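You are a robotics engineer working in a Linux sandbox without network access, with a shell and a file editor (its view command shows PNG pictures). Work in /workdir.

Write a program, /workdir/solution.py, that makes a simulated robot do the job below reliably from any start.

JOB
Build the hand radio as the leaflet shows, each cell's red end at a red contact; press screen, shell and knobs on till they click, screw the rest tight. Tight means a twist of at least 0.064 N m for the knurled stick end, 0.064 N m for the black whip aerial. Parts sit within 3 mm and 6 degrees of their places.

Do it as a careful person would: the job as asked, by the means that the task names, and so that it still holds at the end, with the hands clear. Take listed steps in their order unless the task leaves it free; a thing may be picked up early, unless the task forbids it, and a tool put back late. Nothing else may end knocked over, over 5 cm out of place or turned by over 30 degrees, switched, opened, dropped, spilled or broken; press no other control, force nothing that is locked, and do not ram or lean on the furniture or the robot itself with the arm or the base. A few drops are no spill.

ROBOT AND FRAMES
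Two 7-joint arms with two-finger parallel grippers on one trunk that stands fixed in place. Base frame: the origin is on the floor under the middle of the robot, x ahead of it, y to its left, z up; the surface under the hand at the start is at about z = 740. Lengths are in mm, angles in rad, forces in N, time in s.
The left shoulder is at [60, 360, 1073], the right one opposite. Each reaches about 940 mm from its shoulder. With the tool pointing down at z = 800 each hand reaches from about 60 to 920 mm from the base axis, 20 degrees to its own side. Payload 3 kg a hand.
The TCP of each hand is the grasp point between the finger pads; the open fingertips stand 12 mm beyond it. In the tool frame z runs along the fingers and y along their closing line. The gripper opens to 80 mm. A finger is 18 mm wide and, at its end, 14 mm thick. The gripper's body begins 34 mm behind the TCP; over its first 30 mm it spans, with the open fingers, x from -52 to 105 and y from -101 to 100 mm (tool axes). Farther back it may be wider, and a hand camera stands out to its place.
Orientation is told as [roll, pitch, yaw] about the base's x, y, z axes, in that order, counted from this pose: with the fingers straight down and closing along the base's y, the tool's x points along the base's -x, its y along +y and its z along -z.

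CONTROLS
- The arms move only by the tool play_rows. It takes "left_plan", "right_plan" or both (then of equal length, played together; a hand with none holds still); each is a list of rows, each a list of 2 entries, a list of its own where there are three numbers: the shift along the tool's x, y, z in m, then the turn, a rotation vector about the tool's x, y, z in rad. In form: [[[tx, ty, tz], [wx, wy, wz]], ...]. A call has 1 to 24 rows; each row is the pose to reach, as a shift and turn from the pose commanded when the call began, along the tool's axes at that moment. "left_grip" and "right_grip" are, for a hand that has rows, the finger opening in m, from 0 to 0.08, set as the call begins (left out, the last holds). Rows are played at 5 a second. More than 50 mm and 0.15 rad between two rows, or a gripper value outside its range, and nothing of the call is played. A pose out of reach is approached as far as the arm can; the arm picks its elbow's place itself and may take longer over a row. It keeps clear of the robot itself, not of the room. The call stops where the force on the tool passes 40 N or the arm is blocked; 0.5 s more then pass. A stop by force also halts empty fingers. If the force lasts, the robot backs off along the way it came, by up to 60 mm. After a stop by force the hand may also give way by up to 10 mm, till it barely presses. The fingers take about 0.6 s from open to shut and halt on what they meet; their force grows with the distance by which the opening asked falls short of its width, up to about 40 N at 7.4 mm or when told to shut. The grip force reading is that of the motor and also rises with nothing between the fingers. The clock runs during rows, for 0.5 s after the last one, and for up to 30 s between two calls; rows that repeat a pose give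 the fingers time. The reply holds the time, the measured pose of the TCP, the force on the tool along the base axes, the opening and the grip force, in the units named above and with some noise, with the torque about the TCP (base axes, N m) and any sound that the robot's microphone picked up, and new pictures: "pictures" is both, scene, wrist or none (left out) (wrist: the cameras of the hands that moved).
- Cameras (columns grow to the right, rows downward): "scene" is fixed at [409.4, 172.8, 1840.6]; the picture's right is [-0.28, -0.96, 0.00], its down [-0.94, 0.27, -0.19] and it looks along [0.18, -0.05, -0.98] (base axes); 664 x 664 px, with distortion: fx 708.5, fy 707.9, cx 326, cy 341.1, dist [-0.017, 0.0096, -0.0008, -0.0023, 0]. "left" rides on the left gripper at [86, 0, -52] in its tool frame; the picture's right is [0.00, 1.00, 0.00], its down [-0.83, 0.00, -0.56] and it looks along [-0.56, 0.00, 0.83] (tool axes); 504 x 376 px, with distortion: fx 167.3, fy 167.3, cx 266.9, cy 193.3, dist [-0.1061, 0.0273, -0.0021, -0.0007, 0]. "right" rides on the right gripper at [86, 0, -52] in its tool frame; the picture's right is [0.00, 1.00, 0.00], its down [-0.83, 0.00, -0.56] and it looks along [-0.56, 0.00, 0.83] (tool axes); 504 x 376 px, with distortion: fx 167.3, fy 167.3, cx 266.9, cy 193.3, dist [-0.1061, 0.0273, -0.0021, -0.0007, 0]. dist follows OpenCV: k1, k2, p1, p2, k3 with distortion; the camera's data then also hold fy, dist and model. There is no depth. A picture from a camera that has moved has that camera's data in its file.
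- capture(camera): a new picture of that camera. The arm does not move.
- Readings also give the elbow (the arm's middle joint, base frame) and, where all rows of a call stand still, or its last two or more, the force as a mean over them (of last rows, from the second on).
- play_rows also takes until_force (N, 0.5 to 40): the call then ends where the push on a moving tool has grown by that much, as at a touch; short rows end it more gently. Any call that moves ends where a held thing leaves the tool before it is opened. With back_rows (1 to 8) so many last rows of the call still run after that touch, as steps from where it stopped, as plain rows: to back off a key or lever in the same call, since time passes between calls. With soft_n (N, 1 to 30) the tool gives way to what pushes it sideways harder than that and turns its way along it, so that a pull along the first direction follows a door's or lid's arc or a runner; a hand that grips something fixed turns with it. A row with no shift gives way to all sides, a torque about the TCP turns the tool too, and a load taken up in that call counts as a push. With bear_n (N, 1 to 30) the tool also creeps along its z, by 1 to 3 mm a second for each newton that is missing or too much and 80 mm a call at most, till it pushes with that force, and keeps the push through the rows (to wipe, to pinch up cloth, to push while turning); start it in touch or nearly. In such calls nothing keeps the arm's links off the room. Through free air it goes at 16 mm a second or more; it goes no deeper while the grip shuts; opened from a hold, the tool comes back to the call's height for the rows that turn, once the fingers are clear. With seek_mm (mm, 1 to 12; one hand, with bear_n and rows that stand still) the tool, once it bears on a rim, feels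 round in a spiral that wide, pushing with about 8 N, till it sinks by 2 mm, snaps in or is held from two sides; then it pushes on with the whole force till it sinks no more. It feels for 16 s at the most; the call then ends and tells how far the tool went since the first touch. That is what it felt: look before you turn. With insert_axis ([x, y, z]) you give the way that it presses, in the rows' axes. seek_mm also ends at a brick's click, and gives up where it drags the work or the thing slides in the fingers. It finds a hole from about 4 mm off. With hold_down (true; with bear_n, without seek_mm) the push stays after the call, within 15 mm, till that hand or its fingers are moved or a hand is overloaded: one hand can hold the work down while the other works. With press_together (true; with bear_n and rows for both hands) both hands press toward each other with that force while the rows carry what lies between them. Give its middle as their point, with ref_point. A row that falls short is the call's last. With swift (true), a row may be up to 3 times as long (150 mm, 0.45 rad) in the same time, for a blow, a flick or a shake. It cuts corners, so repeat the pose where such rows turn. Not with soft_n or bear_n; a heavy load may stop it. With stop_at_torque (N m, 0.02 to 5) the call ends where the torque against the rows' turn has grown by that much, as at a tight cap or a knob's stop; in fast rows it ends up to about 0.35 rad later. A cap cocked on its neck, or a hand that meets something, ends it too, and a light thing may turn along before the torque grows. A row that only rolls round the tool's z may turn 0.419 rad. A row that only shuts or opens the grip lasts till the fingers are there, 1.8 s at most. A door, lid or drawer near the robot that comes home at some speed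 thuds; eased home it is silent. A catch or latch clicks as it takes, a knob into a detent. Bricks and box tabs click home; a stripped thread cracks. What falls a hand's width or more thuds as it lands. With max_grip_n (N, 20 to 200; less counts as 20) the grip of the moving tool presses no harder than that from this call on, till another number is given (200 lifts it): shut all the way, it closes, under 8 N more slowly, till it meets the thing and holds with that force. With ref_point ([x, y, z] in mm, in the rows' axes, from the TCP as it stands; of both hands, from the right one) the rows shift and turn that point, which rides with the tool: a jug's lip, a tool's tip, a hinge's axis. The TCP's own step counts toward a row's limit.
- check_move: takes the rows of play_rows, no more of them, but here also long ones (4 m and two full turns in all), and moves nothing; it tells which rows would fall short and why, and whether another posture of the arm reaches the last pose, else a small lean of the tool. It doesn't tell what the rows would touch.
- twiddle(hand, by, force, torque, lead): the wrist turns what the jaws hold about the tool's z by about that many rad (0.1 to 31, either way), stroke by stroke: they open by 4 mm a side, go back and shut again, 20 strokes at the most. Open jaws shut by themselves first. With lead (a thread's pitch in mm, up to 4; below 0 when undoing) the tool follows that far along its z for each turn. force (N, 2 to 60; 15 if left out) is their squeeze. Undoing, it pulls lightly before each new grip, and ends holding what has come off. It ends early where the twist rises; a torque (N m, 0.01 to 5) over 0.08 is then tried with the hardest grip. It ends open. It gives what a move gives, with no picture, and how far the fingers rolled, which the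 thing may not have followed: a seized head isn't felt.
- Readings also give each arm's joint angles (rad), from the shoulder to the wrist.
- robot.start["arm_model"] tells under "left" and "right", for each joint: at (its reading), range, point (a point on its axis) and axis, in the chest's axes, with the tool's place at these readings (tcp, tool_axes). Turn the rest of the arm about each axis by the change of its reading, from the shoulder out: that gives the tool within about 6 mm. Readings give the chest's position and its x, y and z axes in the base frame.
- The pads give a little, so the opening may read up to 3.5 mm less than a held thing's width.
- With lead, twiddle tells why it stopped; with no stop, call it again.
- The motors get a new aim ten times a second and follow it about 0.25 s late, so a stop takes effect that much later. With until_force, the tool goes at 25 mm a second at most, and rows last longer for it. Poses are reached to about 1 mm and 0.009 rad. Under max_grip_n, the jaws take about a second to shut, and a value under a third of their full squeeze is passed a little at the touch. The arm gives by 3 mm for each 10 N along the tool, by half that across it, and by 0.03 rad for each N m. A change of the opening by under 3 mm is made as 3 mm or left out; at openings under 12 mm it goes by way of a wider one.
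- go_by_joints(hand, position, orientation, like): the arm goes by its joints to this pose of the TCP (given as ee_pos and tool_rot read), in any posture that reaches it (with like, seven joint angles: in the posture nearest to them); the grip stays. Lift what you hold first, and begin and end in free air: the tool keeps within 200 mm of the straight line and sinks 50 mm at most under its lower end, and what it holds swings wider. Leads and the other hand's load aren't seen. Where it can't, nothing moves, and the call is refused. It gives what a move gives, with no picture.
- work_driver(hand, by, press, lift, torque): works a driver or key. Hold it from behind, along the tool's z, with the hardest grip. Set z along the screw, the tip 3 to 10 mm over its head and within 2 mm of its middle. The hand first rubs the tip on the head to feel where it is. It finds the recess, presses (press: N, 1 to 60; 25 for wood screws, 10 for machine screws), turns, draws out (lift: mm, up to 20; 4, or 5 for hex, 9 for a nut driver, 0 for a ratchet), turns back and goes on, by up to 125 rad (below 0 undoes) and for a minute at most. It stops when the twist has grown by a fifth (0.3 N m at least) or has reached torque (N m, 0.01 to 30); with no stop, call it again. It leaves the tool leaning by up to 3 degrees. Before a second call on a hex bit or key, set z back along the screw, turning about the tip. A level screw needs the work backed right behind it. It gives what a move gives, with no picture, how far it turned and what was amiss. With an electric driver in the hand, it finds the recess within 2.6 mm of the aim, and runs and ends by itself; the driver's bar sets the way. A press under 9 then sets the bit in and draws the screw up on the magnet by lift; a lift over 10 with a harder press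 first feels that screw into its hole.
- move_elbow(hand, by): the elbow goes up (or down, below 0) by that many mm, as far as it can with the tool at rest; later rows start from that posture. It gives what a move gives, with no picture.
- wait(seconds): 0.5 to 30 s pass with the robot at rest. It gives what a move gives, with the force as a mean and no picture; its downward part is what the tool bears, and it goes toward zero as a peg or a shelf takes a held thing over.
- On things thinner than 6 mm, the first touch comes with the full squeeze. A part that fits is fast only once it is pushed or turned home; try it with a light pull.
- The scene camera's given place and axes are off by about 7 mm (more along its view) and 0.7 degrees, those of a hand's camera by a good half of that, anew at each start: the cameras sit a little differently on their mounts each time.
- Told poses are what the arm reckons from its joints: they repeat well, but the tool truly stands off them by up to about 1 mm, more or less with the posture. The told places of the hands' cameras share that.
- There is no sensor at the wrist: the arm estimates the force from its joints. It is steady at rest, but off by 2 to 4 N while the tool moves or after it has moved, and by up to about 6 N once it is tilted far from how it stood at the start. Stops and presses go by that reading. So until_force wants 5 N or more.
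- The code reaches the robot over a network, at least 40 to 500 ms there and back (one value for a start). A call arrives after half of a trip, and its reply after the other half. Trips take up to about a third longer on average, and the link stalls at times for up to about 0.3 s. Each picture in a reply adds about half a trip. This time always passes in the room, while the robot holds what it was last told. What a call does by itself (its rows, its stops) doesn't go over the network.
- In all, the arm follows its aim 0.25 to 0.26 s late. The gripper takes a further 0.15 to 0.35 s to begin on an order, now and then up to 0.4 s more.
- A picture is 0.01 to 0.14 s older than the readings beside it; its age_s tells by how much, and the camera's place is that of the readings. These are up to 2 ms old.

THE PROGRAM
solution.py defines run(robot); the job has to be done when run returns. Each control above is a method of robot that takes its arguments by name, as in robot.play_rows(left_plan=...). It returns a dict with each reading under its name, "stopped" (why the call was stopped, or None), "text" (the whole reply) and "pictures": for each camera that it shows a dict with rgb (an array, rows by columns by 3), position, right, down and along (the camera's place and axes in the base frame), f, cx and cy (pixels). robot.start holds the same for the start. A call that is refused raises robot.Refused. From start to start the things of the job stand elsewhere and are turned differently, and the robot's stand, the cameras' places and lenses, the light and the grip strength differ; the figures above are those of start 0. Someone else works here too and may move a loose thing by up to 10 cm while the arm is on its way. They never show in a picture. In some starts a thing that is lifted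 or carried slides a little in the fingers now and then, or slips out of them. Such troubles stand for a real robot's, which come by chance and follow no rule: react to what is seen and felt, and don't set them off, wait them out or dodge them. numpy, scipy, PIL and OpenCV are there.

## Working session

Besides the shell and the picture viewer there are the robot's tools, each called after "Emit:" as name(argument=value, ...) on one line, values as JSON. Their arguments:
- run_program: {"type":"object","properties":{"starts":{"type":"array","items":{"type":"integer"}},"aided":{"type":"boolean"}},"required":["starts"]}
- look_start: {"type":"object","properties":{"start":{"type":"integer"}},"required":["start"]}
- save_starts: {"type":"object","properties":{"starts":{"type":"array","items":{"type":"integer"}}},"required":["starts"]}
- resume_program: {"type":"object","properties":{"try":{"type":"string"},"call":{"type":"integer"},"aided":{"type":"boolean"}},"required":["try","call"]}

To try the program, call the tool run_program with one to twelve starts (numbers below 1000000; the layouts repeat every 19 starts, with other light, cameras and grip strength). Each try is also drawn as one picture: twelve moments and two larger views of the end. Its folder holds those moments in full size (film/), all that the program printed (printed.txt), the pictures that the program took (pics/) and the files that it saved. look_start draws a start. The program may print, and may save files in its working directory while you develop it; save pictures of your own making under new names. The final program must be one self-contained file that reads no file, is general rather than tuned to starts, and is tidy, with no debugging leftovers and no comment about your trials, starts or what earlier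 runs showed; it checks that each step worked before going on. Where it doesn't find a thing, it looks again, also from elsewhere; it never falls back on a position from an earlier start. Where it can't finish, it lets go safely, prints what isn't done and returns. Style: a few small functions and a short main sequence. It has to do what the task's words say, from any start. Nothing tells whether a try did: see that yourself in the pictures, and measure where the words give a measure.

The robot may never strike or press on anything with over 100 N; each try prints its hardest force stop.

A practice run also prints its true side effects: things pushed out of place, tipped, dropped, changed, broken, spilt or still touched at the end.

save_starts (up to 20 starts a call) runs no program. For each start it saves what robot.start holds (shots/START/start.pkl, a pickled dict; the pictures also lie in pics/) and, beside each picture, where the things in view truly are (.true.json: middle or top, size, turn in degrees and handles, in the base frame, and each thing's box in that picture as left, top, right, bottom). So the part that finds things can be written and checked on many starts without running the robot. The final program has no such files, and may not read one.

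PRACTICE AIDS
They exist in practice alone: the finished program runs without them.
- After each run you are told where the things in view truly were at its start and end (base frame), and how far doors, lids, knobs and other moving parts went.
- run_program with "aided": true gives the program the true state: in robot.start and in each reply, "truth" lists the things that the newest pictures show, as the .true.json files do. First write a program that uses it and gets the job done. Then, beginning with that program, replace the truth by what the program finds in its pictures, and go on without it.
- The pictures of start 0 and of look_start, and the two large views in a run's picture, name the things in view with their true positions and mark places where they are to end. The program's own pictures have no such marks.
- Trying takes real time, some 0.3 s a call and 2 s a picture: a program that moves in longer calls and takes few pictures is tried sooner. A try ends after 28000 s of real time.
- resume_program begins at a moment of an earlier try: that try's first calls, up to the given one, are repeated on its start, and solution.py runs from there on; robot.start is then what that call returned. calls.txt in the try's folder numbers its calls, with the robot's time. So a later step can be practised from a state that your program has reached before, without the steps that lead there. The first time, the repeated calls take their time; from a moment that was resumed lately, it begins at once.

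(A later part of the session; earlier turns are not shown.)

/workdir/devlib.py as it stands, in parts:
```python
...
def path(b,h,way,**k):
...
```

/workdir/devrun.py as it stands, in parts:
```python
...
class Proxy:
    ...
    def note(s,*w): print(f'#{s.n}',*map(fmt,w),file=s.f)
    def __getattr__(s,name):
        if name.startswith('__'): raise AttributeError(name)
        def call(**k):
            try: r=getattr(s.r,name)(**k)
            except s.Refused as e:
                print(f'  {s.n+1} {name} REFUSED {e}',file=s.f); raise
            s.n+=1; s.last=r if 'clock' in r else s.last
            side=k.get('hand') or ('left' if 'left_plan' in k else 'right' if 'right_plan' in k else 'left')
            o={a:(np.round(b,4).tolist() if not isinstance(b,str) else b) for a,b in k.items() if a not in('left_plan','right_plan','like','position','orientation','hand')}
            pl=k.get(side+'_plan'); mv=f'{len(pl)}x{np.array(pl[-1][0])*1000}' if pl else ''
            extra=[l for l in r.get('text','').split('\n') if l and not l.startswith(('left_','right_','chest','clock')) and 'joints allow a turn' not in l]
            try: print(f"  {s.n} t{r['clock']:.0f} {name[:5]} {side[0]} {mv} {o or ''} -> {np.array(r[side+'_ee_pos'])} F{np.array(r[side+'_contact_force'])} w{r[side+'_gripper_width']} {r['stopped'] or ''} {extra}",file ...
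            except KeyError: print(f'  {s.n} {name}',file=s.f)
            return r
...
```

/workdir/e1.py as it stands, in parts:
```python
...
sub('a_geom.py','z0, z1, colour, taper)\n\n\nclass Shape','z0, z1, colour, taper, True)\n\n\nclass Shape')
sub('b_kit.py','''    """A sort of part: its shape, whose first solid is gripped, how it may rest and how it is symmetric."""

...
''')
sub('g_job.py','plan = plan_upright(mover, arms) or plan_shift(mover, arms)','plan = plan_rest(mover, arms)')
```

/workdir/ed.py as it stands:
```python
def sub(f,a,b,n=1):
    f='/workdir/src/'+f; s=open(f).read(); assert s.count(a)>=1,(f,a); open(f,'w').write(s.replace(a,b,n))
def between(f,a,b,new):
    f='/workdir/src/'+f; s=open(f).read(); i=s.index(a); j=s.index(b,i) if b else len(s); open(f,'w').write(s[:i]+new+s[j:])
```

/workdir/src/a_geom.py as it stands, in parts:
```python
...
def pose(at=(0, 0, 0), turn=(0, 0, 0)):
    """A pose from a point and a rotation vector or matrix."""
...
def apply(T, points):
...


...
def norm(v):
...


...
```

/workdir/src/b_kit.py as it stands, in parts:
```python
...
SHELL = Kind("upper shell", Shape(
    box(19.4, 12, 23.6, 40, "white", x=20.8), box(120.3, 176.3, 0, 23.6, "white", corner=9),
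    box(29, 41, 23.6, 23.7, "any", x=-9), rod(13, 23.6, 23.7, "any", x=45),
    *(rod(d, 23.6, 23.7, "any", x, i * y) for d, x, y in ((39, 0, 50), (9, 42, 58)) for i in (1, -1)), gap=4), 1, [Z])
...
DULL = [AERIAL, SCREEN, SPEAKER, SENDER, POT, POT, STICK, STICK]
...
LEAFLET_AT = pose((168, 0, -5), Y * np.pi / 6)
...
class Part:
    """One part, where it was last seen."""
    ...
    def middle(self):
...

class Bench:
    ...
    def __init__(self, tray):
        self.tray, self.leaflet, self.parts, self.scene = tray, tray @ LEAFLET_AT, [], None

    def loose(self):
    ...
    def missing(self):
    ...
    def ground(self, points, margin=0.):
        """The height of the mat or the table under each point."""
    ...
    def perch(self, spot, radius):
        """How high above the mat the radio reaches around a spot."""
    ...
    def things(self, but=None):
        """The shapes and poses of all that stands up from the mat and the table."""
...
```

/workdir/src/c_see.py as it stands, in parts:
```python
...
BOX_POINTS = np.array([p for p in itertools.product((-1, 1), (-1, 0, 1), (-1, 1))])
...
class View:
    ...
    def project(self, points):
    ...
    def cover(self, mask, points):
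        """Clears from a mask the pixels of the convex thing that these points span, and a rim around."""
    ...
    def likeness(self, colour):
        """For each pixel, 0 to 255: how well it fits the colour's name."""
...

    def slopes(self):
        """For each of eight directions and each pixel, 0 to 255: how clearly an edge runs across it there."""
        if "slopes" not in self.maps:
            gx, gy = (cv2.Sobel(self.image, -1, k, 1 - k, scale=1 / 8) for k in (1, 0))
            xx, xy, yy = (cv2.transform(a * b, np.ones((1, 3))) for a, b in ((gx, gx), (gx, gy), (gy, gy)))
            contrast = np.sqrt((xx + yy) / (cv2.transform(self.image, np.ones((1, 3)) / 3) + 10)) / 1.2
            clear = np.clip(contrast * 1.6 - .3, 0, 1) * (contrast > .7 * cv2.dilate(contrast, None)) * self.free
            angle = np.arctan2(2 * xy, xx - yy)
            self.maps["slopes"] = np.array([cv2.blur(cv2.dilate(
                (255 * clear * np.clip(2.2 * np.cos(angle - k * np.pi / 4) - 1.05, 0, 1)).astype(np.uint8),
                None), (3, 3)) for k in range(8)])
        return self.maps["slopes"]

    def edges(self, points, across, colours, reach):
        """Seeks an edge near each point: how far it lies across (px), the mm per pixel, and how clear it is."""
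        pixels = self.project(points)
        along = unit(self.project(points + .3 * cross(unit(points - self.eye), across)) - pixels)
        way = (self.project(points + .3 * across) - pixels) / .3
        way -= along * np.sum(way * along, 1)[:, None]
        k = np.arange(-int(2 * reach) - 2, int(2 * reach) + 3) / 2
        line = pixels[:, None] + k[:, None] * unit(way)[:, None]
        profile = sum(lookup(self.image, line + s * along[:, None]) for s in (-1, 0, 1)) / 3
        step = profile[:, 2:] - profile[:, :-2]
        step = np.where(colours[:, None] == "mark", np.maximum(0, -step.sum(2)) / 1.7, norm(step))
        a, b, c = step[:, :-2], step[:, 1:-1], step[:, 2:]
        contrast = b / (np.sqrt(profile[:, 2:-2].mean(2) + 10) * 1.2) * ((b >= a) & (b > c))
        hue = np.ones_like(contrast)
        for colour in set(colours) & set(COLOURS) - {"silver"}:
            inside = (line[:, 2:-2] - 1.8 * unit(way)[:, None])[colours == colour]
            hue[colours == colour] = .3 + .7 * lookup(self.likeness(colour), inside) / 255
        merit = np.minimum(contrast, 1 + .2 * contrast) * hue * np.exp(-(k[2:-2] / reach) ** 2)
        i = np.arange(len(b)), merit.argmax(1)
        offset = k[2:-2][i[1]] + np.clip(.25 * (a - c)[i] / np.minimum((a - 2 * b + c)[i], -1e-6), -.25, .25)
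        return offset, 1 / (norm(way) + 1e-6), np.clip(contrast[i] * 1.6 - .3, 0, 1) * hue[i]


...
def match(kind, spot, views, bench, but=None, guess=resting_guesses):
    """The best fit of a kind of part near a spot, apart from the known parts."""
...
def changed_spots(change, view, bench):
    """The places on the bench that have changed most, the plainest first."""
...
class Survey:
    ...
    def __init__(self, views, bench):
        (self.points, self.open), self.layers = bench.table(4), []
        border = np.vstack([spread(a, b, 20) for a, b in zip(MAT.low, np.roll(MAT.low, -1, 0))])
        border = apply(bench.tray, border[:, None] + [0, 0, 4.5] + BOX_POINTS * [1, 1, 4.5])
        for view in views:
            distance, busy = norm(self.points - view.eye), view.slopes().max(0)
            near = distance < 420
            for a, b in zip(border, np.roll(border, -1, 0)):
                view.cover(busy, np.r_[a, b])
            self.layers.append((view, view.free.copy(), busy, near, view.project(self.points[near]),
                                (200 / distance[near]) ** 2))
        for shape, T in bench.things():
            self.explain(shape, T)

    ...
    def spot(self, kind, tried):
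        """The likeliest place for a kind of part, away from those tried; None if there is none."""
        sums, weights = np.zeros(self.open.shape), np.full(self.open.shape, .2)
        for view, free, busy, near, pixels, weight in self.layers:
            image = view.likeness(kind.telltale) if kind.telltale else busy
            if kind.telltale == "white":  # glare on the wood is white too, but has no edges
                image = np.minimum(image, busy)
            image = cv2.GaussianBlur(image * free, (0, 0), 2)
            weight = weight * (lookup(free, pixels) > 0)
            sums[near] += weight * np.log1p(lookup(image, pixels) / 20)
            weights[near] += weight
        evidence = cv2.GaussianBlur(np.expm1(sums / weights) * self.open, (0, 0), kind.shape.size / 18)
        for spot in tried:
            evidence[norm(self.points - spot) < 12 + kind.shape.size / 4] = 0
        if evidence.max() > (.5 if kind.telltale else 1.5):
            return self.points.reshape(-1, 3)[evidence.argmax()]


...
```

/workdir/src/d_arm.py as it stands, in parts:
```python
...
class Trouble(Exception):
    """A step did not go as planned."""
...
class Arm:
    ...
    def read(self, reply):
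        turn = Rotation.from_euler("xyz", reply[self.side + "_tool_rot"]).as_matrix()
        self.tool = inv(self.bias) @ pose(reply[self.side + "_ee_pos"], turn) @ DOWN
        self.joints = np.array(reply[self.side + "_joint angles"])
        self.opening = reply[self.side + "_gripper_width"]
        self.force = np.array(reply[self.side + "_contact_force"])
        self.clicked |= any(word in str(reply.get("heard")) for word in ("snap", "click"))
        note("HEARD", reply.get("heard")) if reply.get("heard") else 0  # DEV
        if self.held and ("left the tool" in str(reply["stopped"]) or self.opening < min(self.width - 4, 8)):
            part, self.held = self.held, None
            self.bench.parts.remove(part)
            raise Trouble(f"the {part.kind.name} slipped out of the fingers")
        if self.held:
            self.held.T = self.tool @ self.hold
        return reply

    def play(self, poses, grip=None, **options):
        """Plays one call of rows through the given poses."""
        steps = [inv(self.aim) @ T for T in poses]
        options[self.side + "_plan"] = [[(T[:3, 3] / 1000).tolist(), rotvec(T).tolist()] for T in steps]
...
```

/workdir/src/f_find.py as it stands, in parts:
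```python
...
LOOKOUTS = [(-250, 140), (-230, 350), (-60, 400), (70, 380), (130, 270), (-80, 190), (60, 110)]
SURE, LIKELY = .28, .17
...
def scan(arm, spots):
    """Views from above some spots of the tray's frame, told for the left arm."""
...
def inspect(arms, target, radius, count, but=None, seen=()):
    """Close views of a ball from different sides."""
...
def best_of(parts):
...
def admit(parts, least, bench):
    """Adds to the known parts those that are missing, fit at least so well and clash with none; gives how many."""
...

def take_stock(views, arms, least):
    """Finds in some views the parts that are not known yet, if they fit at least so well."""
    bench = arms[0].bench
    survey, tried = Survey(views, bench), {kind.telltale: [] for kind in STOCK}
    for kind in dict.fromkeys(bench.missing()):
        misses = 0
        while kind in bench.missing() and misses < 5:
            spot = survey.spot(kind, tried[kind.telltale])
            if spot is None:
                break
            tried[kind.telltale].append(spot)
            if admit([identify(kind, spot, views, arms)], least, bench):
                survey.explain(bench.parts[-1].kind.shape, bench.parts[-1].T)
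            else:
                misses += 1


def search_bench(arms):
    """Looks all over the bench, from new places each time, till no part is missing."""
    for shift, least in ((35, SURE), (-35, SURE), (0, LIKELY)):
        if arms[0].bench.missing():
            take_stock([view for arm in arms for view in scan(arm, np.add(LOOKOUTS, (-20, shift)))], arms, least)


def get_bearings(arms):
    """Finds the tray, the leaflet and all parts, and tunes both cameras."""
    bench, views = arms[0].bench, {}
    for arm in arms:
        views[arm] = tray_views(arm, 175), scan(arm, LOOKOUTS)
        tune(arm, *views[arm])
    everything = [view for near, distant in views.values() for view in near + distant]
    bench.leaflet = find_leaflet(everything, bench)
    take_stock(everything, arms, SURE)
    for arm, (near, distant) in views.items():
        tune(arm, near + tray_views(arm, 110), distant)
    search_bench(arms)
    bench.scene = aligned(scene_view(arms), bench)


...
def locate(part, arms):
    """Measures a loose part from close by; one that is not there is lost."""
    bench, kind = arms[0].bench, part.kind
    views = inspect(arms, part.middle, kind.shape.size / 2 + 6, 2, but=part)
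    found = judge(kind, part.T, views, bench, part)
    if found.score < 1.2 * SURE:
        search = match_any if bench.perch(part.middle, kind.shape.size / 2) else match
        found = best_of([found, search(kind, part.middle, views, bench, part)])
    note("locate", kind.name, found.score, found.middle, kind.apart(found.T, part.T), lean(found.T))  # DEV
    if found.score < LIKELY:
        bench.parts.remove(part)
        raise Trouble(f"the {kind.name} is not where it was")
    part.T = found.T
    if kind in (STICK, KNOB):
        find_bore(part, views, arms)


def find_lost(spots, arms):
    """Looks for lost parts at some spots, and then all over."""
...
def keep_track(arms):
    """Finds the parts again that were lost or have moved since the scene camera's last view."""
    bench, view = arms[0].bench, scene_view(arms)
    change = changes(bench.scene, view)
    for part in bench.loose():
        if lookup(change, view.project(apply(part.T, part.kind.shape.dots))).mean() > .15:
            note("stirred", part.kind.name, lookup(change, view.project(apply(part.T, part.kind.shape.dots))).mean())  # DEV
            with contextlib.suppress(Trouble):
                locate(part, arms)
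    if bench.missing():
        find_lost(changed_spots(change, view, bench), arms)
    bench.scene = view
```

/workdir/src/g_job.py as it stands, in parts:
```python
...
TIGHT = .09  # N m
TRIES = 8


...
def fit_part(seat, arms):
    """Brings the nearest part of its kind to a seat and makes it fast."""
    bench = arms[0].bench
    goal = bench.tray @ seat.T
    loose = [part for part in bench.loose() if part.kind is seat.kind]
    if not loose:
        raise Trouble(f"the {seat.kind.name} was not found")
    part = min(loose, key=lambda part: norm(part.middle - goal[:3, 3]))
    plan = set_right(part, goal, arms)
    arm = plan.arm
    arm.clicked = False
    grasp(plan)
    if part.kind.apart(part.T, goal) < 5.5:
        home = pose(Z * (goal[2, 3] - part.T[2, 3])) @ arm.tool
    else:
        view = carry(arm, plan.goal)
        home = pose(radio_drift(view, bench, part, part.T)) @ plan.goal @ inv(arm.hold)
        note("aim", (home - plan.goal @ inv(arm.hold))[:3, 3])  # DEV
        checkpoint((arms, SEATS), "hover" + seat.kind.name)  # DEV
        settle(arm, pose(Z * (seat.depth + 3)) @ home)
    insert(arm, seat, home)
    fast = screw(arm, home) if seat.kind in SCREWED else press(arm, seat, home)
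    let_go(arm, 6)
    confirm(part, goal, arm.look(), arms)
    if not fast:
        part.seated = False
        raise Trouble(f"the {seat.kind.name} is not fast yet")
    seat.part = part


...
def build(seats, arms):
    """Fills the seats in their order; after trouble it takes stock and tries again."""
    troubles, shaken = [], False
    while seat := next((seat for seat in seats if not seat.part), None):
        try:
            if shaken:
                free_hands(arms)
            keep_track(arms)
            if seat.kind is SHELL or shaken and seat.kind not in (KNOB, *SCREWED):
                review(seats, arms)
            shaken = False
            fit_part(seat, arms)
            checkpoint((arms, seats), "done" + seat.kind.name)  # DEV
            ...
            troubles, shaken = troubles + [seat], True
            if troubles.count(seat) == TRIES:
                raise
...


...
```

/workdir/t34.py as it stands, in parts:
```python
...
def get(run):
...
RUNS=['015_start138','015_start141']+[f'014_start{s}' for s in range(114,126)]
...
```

```bash
cd /workdir && python - <<'E'
from ed import *
between('c_see.py','    def slopes(self):','    def edges(','''    def contrast(self):
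        """For each pixel: how strong an edge runs through it, and twice the angle of the slope."""
        gx, gy = (cv2.Sobel(self.image, -1, k, 1 - k, scale=1 / 8) for k in (1, 0))
        xx, xy, yy = (cv2.transform(a * b, np.ones((1, 3))) for a, b in ((gx, gx), (gx, gy), (gy, gy)))
        grey = cv2.transform(self.image, np.ones((1, 3)) / 3)
        return np.sqrt((xx + yy) / (grey + 10)) / 1.2, np.arctan2(2 * xy, xx - yy)

    def slopes(self):
        """For each of eight directions and each pixel, 0 to 255: how clearly an edge runs across it there."""
        if "slopes" not in self.maps:
            contrast, angle = self.contrast()
            clear = np.clip(contrast * 1.6 - .3, 0, 1) * (contrast > .7 * cv2.dilate(contrast, None)) * self.free
            self.maps["slopes"] = np.array([cv2.blur(cv2.dilate(
                (255 * clear * np.clip(2.2 * np.cos(angle - k * np.pi / 4) - 1.05, 0, 1)).astype(np.uint8),
                None), (3, 3)) for k in range(8)])
        return self.maps["slopes"]

''')
between('c_see.py','        border = apply(bench.tray, border[:, None]','        for shape, T in bench.things():','''        border = apply(bench.tray, border[:, None] + [0, 0, 4.5] + BOX_POINTS * [2, 2, 4.5])
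        for view in views:
            distance, free = norm(self.points - view.eye), view.free.copy()
            near, busy = distance < 420, 255 * np.clip(view.contrast()[0] - 1, 0, 1)
            for a, b in zip(border, np.roll(border, -1, 0)):
                view.cover(free, np.r_[a, b])
            self.layers.append((view, free, busy, near, view.project(self.points[near]), (200 / distance[near]) ** 2))
''')
between('c_see.py','        sums, weights = np.zeros(self.open.shape)','            weight = weight *','''        sums, weights = np.zeros(self.open.shape), np.full(self.open.shape, .6)
        for view, free, busy, near, pixels, weight in self.layers:
            image = cv2.dilate(busy * free, None, iterations=2)
            if kind.telltale:
                image = np.minimum(view.likeness(kind.telltale) * free, image if kind is SHELL else 255)
            image = cv2.GaussianBlur(image, (0, 0), 3)
''')
E
cat > t33.py <<'E'
from t34 import *
import f_find,time
for run in RUNS[int(sys.argv[1])::2]:
    b,views,T=get(run); out=[]; arms=[type('A',(),dict(bench=b))]
    def ident(kind,spot,views,arms):
        c=[p for p in T if p not in b.parts and (p.kind is kind or {p.kind,kind}<=set(DULL))]
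        p=min(c,key=lambda p:norm((p.middle-spot)[:2])); d=norm((p.middle-spot)[:2])
        if d<14+p.kind.shape.size/5: out.append(f'{p.kind.name[:3]}{d:.0f}'); return p
        q=min(T,key=lambda p:norm((p.middle-spot)[:2])); out.append(f'X[{kind.name[:3]} {spot[0]:.0f},{spot[1]:.0f} {q.kind.name[:3]}{norm((q.middle-spot)[:2]):.0f}]'); return Part(kind,pose(spot),0)
    f_find.identify=ident; t=time.time(); f_find.take_stock(views,arms,SURE)
    print(run[-3:],' '.join(out),'MISSING',[k.name for k in b.missing()],round(time.time()-t,1),flush=True)
E
OMP_NUM_THREADS=1 python t33.py 0 & OMP_NUM_THREADS=1 python t33.py 1; wait
```

```text
141 upp17 red8 blu13 boa12 cel4 cel4 kno3 kno1 aer4 scr11 spe9 pot0 sti2 pot5 sen7 sti1 MISSING [] 1.3
138 upp17 red7 blu8 boa12 cel4 cel6 kno3 kno4 scr2 aer4 spe7 pot3 pot3 sti1 sti2 sen17 MISSING [] 1.3
115 upp22 red6 blu18 boa12 cel8 cel4 kno3 kno2 aer1 scr11 spe6 pot6 pot0 sti1 sti1 sen20 MISSING [] 1.3
114 upp16 red17 blu3 boa12 cel4 cel3 kno1 kno2 scr5 aer1 spe5 pot7 sen10 sti2 sti2 pot7 MISSING [] 1.3
117 upp17 red16 blu13 boa12 cel4 cel11 kno2 kno2 scr5 aer1 spe9 pot2 pot2 sti0 sti2 sen13 MISSING [] 1.3
116 upp17 red16 blu16 boa12 cel8 cel4 kno3 kno2 scr13 aer1 spe10 pot4 pot2 sen13 sti3 sti2 MISSING [] 1.3
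119 upp17 red8 blu8 boa12 cel4 cel6 kno4 kno3 scr2 aer4 spe7 pot3 pot7 sti1 sen18 sti1 MISSING [] 1.3
118 upp17 X[red 865,314 red30] X[red 861,290 red28] red16 blu22 boa12 cel9 cel4 kno2 kno2 aer1 spe8 pot13 scr20 pot2 sti1 sti3 sen10 MISSING [] 1.4
121 upp16 X[red 802,451 red28] red17 blu13 boa12 cel4 cel4 kno2 kno0 scr7 aer1 spe10 pot0 pot1 sti2 sen7 sti2 MISSING [] 1.3
120 upp19 red9 blu2 boa13 cel5 cel2 kno1 kno0 scr6 aer1 spe8 pot2 sen6 pot4 sti3 sti2 MISSING [] 1.3
123 upp17 red3 blu11 boa13 cel4 cel12 kno2 kno1 pot12 aer3 spe7 X[scr 731,-397 upp105] X[scr 683,-397 kno74] X[scr 755,-397 upp113] X[scr 707,-397 kno97] X[scr 594,-49 pot25] pot3 sen18 sti3 scr20 sti3 MISSING [] 1.5
122 upp16 red4 blu11 boa12 cel4 cel5 kno3 kno1 scr7 aer4 spe9 pot4 sti2 sen13 pot5 sti2 MISSING [] 1.3
125 upp17 red13 blu13 boa12 cel5 cel5 kno1 kno3 scr8 aer1 spe5 pot2 pot6 sti2 sti2 sen14 MISSING [] 1.2
124 upp15 red17 blu15 boa12 cel4 cel4 kno1 kno2 scr4 aer1 spe7 sti3 pot1 sti2 pot4 sen16 MISSING [] 1.3
```

```bash
cd /workdir && python - <<'E'
from ed import *
sub('c_see.py','image if kind is SHELL else 255)','image if kind.telltale in ("white", "black") else 255)')
E
for r in runs/014_start* runs/015_start*; do echo -n "${r:14} "; grep " tune " $r/trace.txt | sed -E 's/#[0-9]+ tune //; s/ +/ /g; s/left/L/; s/right/R/; s/\] [-0-9.e]+ \[[^]]*\]/]/' | tr '\n' '|'; echo; done
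```

```text
114 L [700.01 50.43 749.07] 0.852|R [700.44 49.54 749.22] 0.889|L [700.02 50.37 749.47] 0.858|R [699.92 50.55 748.97] 0.889|
115 L [699.7 -99.86 748.2 ] 0.679|R [700.18 -99.36 749.26] 0.837|L [699.87 -99.75 748.78] 0.693|R [699.7 -99.81 748.44] 0.84|
116 L [649.96 0.73 749.7 ] 0.746|R [649.88 0.43 749.87] 0.682|L [650.01 0.58 749.16] 0.759|R [650.08 0.69 749.51] 0.704|
117 L [649.97 -99.52 749.69] 0.829|R [649.45 -99.47 748.28] 0.822|L [649.99 -99.51 749.53] 0.852|R [650.01 -99.54 749.69] 0.839|
118 L [700.17 49.9 750.09] 0.806|R [700.24 50. 749.15] 0.799|L [700.24 50. 749.34] 0.818|R [700.18 49.92 750.27] 0.816|
119 L [650.15 -50.21 749.15] 0.788|R [649.8 -50.06 748.18] 0.75|
120 L [699.92 -49.71 749.45] 0.852|R [700.26 -50.05 749.69] 0.828|L [700.05 -49.76 749.05] 0.857|R [699.95 -49.77 749.1 ] 0.824|
121 L [649.99 50.51 749.04] 0.861|R [649.73 49.58 748.75] 0.81|L [649.89 50.54 749.16] 0.87|R [650.11 50.47 749.01] 0.816|
122 L [649.57 -0.22 748.76] 0.868|R [649.8 0.31 748.51] 0.679|L [649.51 -0.32 749.19] 0.87|R [649.58 -0.25 748.93] 0.698|
123 L [699.86 -49.58 748.41] 0.82|R [699.97 -49.69 749.32] 0.621|L [699.78 -49.55 748.68] 0.836|R [699.88 -49.7 748.36] 0.63|
124 L [649.96 0.31 749.4 ] 0.815|R [650.12 0.37 749.64] 0.875|L [649.86 0.25 749.31] 0.831|R [649.89 0.32 749.23] 0.881|
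125 L [649.77 -49.68 748.95] 0.797|R [650.05 -50.02 748.98] 0.787|L [649.91 -49.79 749.22] 0.795|R [649.83 -49.54 749.14] 0.799|
138 L [650.83 -49.44 749.24] 0.638|R [649.78 -49.46 750.19] 0.779|L [651.06 -49.16 750.89] 0.642|R [650.8 -49.36 749.48] 0.808|
141 L [650.09 0.41 748.88] 0.783|R [649.65 0.47 749.58] 0.834|L [650.11 0.46 748.88] 0.818|R [650.19 0.39 748.84] 0.86|
```

```bash
cd /workdir && python - <<'E'
from ed import *
between('f_find.py','def best_of(','def admit(','''def best_of(parts):
    return max(parts, key=lambda part: part.score)


def match_any(kind, spot, views, bench, but=None):
    """The best fit of a part near a spot, at rest in a usual way or else tumbled."""
    found = match(kind, spot, views, bench, but)
    if found.score < 1.2 * SURE or bench.perch(spot, kind.shape.size / 2):
        found = best_of([found, match(kind, spot, views, bench, but, tumbled_guesses)])
    return found


def identify(kind, spot, views, arms, search):
    """The missing part that best fits what lies at a spot; where the views leave doubt, the hand looks closer."""
    bench = arms[0].bench
    found = match(kind, spot, [] if kind in DULL else views, bench)
    if found.score < SURE:
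        with contextlib.suppress(Trouble):
            close = inspect(arms, spot, kind.shape.size / 2 + 16, 2)
            kinds = [k for k in dict.fromkeys(bench.missing()) if k is kind or {k, kind} <= set(DULL)]
            found = best_of(search(k, spot, close, bench) for k in kinds)
            if found.score < 1.5 * SURE and norm((found.middle - spot)[:2]) > 6:
                found = best_of([found, *(match(k, found.middle, close, bench) for k in kinds)])
    note("identify", kind.name, spot, [(found.kind.name, round(float(found.score), 2))])  # DEV
    return found


''')
between('f_find.py','''def match_any(kind, spot, views, bench, but=None):
    """The best fit of a part near a spot, at rest in a usual way or else tumbled."""
    found = match(kind, spot, views, bench, but)
    if found.score < 1.2 * SURE or bench.perch(spot, kind.shape.size / 2):
        found = best_of([found, match(kind, spot, views, bench, but, tumbled_guesses)])
    return found


def hollowness''','def hollowness(','')
E
grep -n "def match_any" src/f_find.py; python - <<'E'
from ed import *
sub('f_find.py','def take_stock(views, arms, least):','def take_stock(views, arms, least=SURE, search=match):')
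sub('f_find.py','identify(kind, spot, views, arms)]','identify(kind, spot, views, arms, search)]')
sub('f_find.py','and misses < 5:','and misses < 4:')
sub('f_find.py','take_stock(everything, arms, SURE)','take_stock(everything, arms)')
between('f_find.py','def search_bench(','def get_bearings(','''def search_bench(arms):
    """Looks all over the bench from new places till no part is missing; parts in doubt are sought anew."""
    bench = arms[0].bench
    for shift, least, search in ((35, SURE, match), (-35, SURE, match_any), (0, LIKELY, match_any)):
        if bench.missing():
            views = [view for arm in arms for view in scan(arm, np.add(LOOKOUTS, (-20, shift)))]
            bench.parts = [part for part in bench.parts if part.seated or part.score > 1.2 * SURE]
            take_stock(views, arms, least, search)


''')
sub('f_find.py','''        find_lost(changed_spots(change, view, bench), arms)
    bench.scene = view''','''        find_lost(changed_spots(change, view, bench) + bench.clues, arms)
    bench.scene, bench.clues = view, []
    if bench.missing():
        raise Trouble(f"the {bench.missing()[0].name} was not found")''')
sub('f_find.py','    part.T = found.T\n','    part.T, part.score = found.T, max(part.score, found.score)\n')
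sub('b_kit.py','''        self.tray, self.leaflet, self.parts, self.scene = tray, tray @ LEAFLET_AT, [], None
''','''        self.tray, self.leaflet, self.parts = tray, tray @ LEAFLET_AT, []
        self.scene, self.clues = None, []

    def lose(self, part):
        """Forgets where a part is, and keeps the spot under it as a clue."""
        self.parts.remove(part)
        self.clues.append(np.r_[part.middle[:2], self.ground(part.middle) + 9])
''')
sub('d_arm.py','''        if self.held and ("left the tool" in str(reply["stopped"]) or self.opening < min(self.width - 4, 8)):
            part, self.held = self.held, None
            self.bench.parts.remove(part)
            raise Trouble(f"the {part.kind.name} slipped out of the fingers")
        if self.held:
            self.held.T = self.tool @ self.hold
''','''        if self.held:
            self.held.T = self.tool @ self.hold
            if "left the tool" in str(reply["stopped"]) or self.opening < min(self.width - 4, 8):
                part, self.held, self.aim = self.held, None, self.tool
                self.bench.lose(part)
                raise Trouble(f"the {part.kind.name} slipped out of the fingers")
''')
sub('d_arm.py','''        self.joints = np.array(reply[self.side + "_joint angles"])
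''','''        self.joints, self.clock = np.array(reply[self.side + "_joint angles"]), reply["clock"]
''')
sub('f_find.py','        bench.parts.remove(part)\n','        bench.lose(part)\n')
sub('g_job.py','            bench.parts.remove(part)\n','            bench.lose(part)\n')
sub('g_job.py','TRIES = 8\n','TRIES, PATIENCE = 8, 4500  # for each seat, and s in all\n')
sub('g_job.py','if troubles.count(seat) == TRIES:','if troubles.count(seat) == TRIES or max(arm.clock for arm in arms) > PATIENCE:')
sub('g_job.py','''    loose = [part for part in bench.loose() if part.kind is seat.kind]
    if not loose:
        raise Trouble(f"the {seat.kind.name} was not found")
    part = min(loose, key=lambda part: norm(part.middle - goal[:3, 3]))
''','''    part = min((part for part in bench.loose() if part.kind is seat.kind), key=lambda p: norm(p.middle - goal[:3, 3]))
''')
E
sed -n '/^def inspect/,/^def scene_view/p' src/f_find.py
```

```text
94:def match_any(kind, spot, views, bench, but=None):
def inspect(arms, target, radius, count, but=None, seen=()):
    """Close views of a ball from different sides."""
    arm, views = nearest_arm(arms, target), []
    for _ in range(count):
        rays = [unit(target - view.eye) for view in [*seen, *views]]
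        views.append(look_at(arm, target, radius, seen=rays, but=but, near=max(90, 1.7 * radius)))
    return views


def best_of(parts):
    return max(parts, key=lambda part: part.score)


def match_any(kind, spot, views, bench, but=None):
    """The best fit of a part near a spot, at rest in a usual way or else tumbled."""
    found = match(kind, spot, views, bench, but)
    if found.score < 1.2 * SURE or bench.perch(spot, kind.shape.size / 2):
        found = best_of([found, match(kind, spot, views, bench, but, tumbled_guesses)])
    return found


def identify(kind, spot, views, arms, search):
    """The missing part that best fits what lies at a spot; where the views leave doubt, the hand looks closer."""
    bench = arms[0].bench
    found = match(kind, spot, [] if kind in DULL else views, bench)
    if found.score < SURE:
        with contextlib.suppress(Trouble):
            close = inspect(arms, spot, kind.shape.size / 2 + 16, 2)
            kinds = [k for k in dict.fromkeys(bench.missing()) if k is kind or {k, kind} <= set(DULL)]
            found = best_of(search(k, spot, close, bench) for k in kinds)
            if found.score < 1.5 * SURE and norm((found.middle - spot)[:2]) > 6:
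                found = best_of([found, *(match(k, found.middle, close, bench) for k in kinds)])
    note("identify", kind.name, spot, [(found.kind.name, round(float(found.score), 2))])  # DEV
    return found


def admit(parts, least, bench):
    """Adds to the known parts those that are missing, fit at least so well and clash with none; gives how many."""
    count = len(bench.parts)
    for part in sorted(parts, key=lambda part: -part.score):
        if part.score > least and part.kind in bench.missing() and not any(map(part.overlaps, bench.parts)):
            bench.parts.append(part)
    return len(bench.parts) - count


def take_stock(views, arms, least=SURE, search=match):
    """Finds in some views the parts that are not known yet, if they fit at least so well."""
    bench = arms[0].bench
    survey, tried = Survey(views, bench), {kind.telltale: [] for kind in STOCK}
    for kind in dict.fromkeys(bench.missing()):
        misses = 0
        while kind in bench.missing() and misses < 4:
            spot = survey.spot(kind, tried[kind.telltale])
            if spot is None:
                break
            tried[kind.telltale].append(spot)
            if admit([identify(kind, spot, views, arms, search)], least, bench):
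                survey.explain(bench.parts[-1].kind.shape, bench.parts[-1].T)
            else:
                misses += 1


def search_bench(arms):
    """Looks all over the bench from new places till no part is missing; parts in doubt are sought anew."""
    bench = arms[0].bench
    for shift, least, search in ((35, SURE, match), (-35, SURE, match_any), (0, LIKELY, match_any)):
        if bench.missing():
            views = [view for arm in arms for view in scan(arm, np.add(LOOKOUTS, (-20, shift)))]
            bench.parts = [part for part in bench.parts if part.seated or part.score > 1.2 * SURE]
            take_stock(views, arms, least, search)


def get_bearings(arms):
    """Finds the tray, the leaflet and all parts, and tunes both cameras."""
    bench, views = arms[0].bench, {}
    for arm in arms:
        views[arm] = tray_views(arm, 175), scan(arm, LOOKOUTS)
        tune(arm, *views[arm])
    everything = [view for near, distant in views.values() for view in near + distant]
    bench.leaflet = find_leaflet(everything, bench)
    take_stock(everything, arms)
    for arm, (near, distant) in views.items():
        tune(arm, near + tray_views(arm, 110), distant)
    search_bench(arms)
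    bench.scene = aligned(scene_view(arms), bench)


def scene_view(arms):
```

```bash
cd /workdir && python - <<'E'
from ed import *
sub('f_find.py','''            bench.parts = [part for part in bench.parts if part.seated or part.score > 1.2 * SURE]
''','''            bench.parts = [part for part in bench.parts if part.seated or search is match or part.score > 1.2 * SURE]
''')
s=open('devrun.py').read()
s=s.replace("        def call(**k):\n","        def call(**k):\n            if time.time()-s.t0>80*60: raise TimeoutError('dev wall limit')\n")
open('devrun.py','w').write(s)
E
grep -n "^def " src/f_find.py; OMP_NUM_THREADS=1 python t33.py 0 | cut -c1-200; OMP_NUM_THREADS=1 python - <<'E'
import sys; sys.path[:0]=['/workdir','/workdir/src']
import g_job,ast,builtins,glob
# crude undefined-name check
names=set(dir(g_job))|set(dir(builtins))
for f in sorted(glob.glob('/workdir/src/?_*.py')):
    t=ast.parse(open(f).read())
    for fn in ast.walk(t):
        if isinstance(fn,ast.FunctionDef):
            loc={n.id for n in ast.walk(fn) if isinstance(n,ast.Name) and not isinstance(n.ctx,ast.Load)}|{a.arg for n in ast.walk(fn) if isinstance(n,ast.arguments) for a in n.args+n.kwonlyargs+[x for x in(n.vararg,n.kwarg) if x]}|{n.name for n in ast.walk(fn) if isinstance(n,(ast.FunctionDef,ast.ExceptHandler))}
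            for n in ast.walk(fn):
                if isinstance(n,ast.Name) and n.id not in loc|names: print(f,fn.name,n.id)
E
```

```text
10:def set_up(robot):
31:def look_at(arm, target, radius, **wishes):
36:def tray_views(arm, near):
46:def tune(arm, views, distant):
61:def scan(arm, spots):
76:def nearest_arm(arms, point):
81:def inspect(arms, target, radius, count, but=None, seen=()):
90:def best_of(parts):
94:def match_any(kind, spot, views, bench, but=None):
102:def identify(kind, spot, views, arms, search):
117:def admit(parts, least, bench):
126:def take_stock(views, arms, least=SURE, search=match):
143:def search_bench(arms):
153:def get_bearings(arms):
168:def scene_view(arms):
176:def hollowness(part, views, end):
186:def find_bore(part, views, arms):
199:def locate(part, arms):
216:def find_lost(spots, arms):
231:def keep_track(arms):
/workdir/src/e_plan.py goals seat
/workdir/src/e_plan.py goals seat
/workdir/src/e_plan.py goals seat
/workdir/src/e_plan.py goals seat
/workdir/src/e_plan.py goals kind
/workdir/src/e_plan.py goals seat
/workdir/src/e_plan.py goals kind
/workdir/src/e_plan.py goals kind
/workdir/src/e_plan.py goals most_lean
/workdir/src/e_plan.py goals seat
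/workdir/src/e_plan.py goals kind
/workdir/src/e_plan.py goals up
/workdir/src/e_plan.py goals askew
/workdir/src/e_plan.py goals askew
/workdir/src/e_plan.py goals spot
/workdir/src/e_plan.py goals spot
/workdir/src/e_plan.py goals kind
/workdir/src/e_plan.py goals bench
/workdir/src/e_plan.py goals kind
/workdir/src/e_plan.py goals spot
/workdir/src/g_job.py fit_part SEATS
Traceback (most recent call last):
  File "/workdir/t33.py", line 10, in <module>
    f_find.identify=ident; t=time.time(); f_find.take_stock(views,arms,SURE)
                                          ~~~~~~~~~~~~~~~~~^^^^^^^^^^^^^^^^^
  File "/workdir/src/f_find.py", line 137, in take_stock
    if admit([identify(kind, spot, views, arms, search)], least, bench):
              ~~~~~~~~^^^^^^^^^^^^^^^^^^^^^^^^^^^^^^^^^
TypeError: ident() takes 4 positional arguments but 5 were given
```

```bash
cd /workdir; ls; cat solution.py; wc -l src/*.py
```

```text
__pycache__
cal0.py
cal1.py
chk.py
devlib.py
devrun.py
dims.py
ds.py
dv.py
e1.py
ed.py
fake.py
m2.py
m3.py
meas.py
off.py
pics
pv.py
quick.py
resume.txt
rp.py
runs
shots
sol_drop.py
sol_full.py
solution.py
src
start0
t1.py
t10.py
t11.py
t12.py
t13.py
t14.py
t15.py
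t16.py
t17.py
t18.py
t19.py
t2.py
t20.py
t21.py
t22.py
t23.py
t24.py
t25.py
t26.py
t27.py
t28.py
t29.py
t3.py
t30.py
t31.py
t32.py
t33.py
t34.py
t35.py
t36.py
t37.py
t4.py
t5.py
t6.py
t7.py
t8.py
t9.py
tr.sh
v
import sys,traceback,shutil
def run(robot):
    sys.path[:0]=['/workdir','/workdir/src']
    import devrun, g_job as m
    px=devrun.Proxy(robot); devrun.hook(px)
    try: m.run(px)
    except Exception: px.note(traceback.format_exc()); print('CRASH')
  184 src/a_geom.py
  170 src/b_kit.py
  474 src/c_see.py
  253 src/d_arm.py
  229 src/e_plan.py
  244 src/f_find.py
  306 src/g_job.py
   58 src/kin0.py
 1918 total
```

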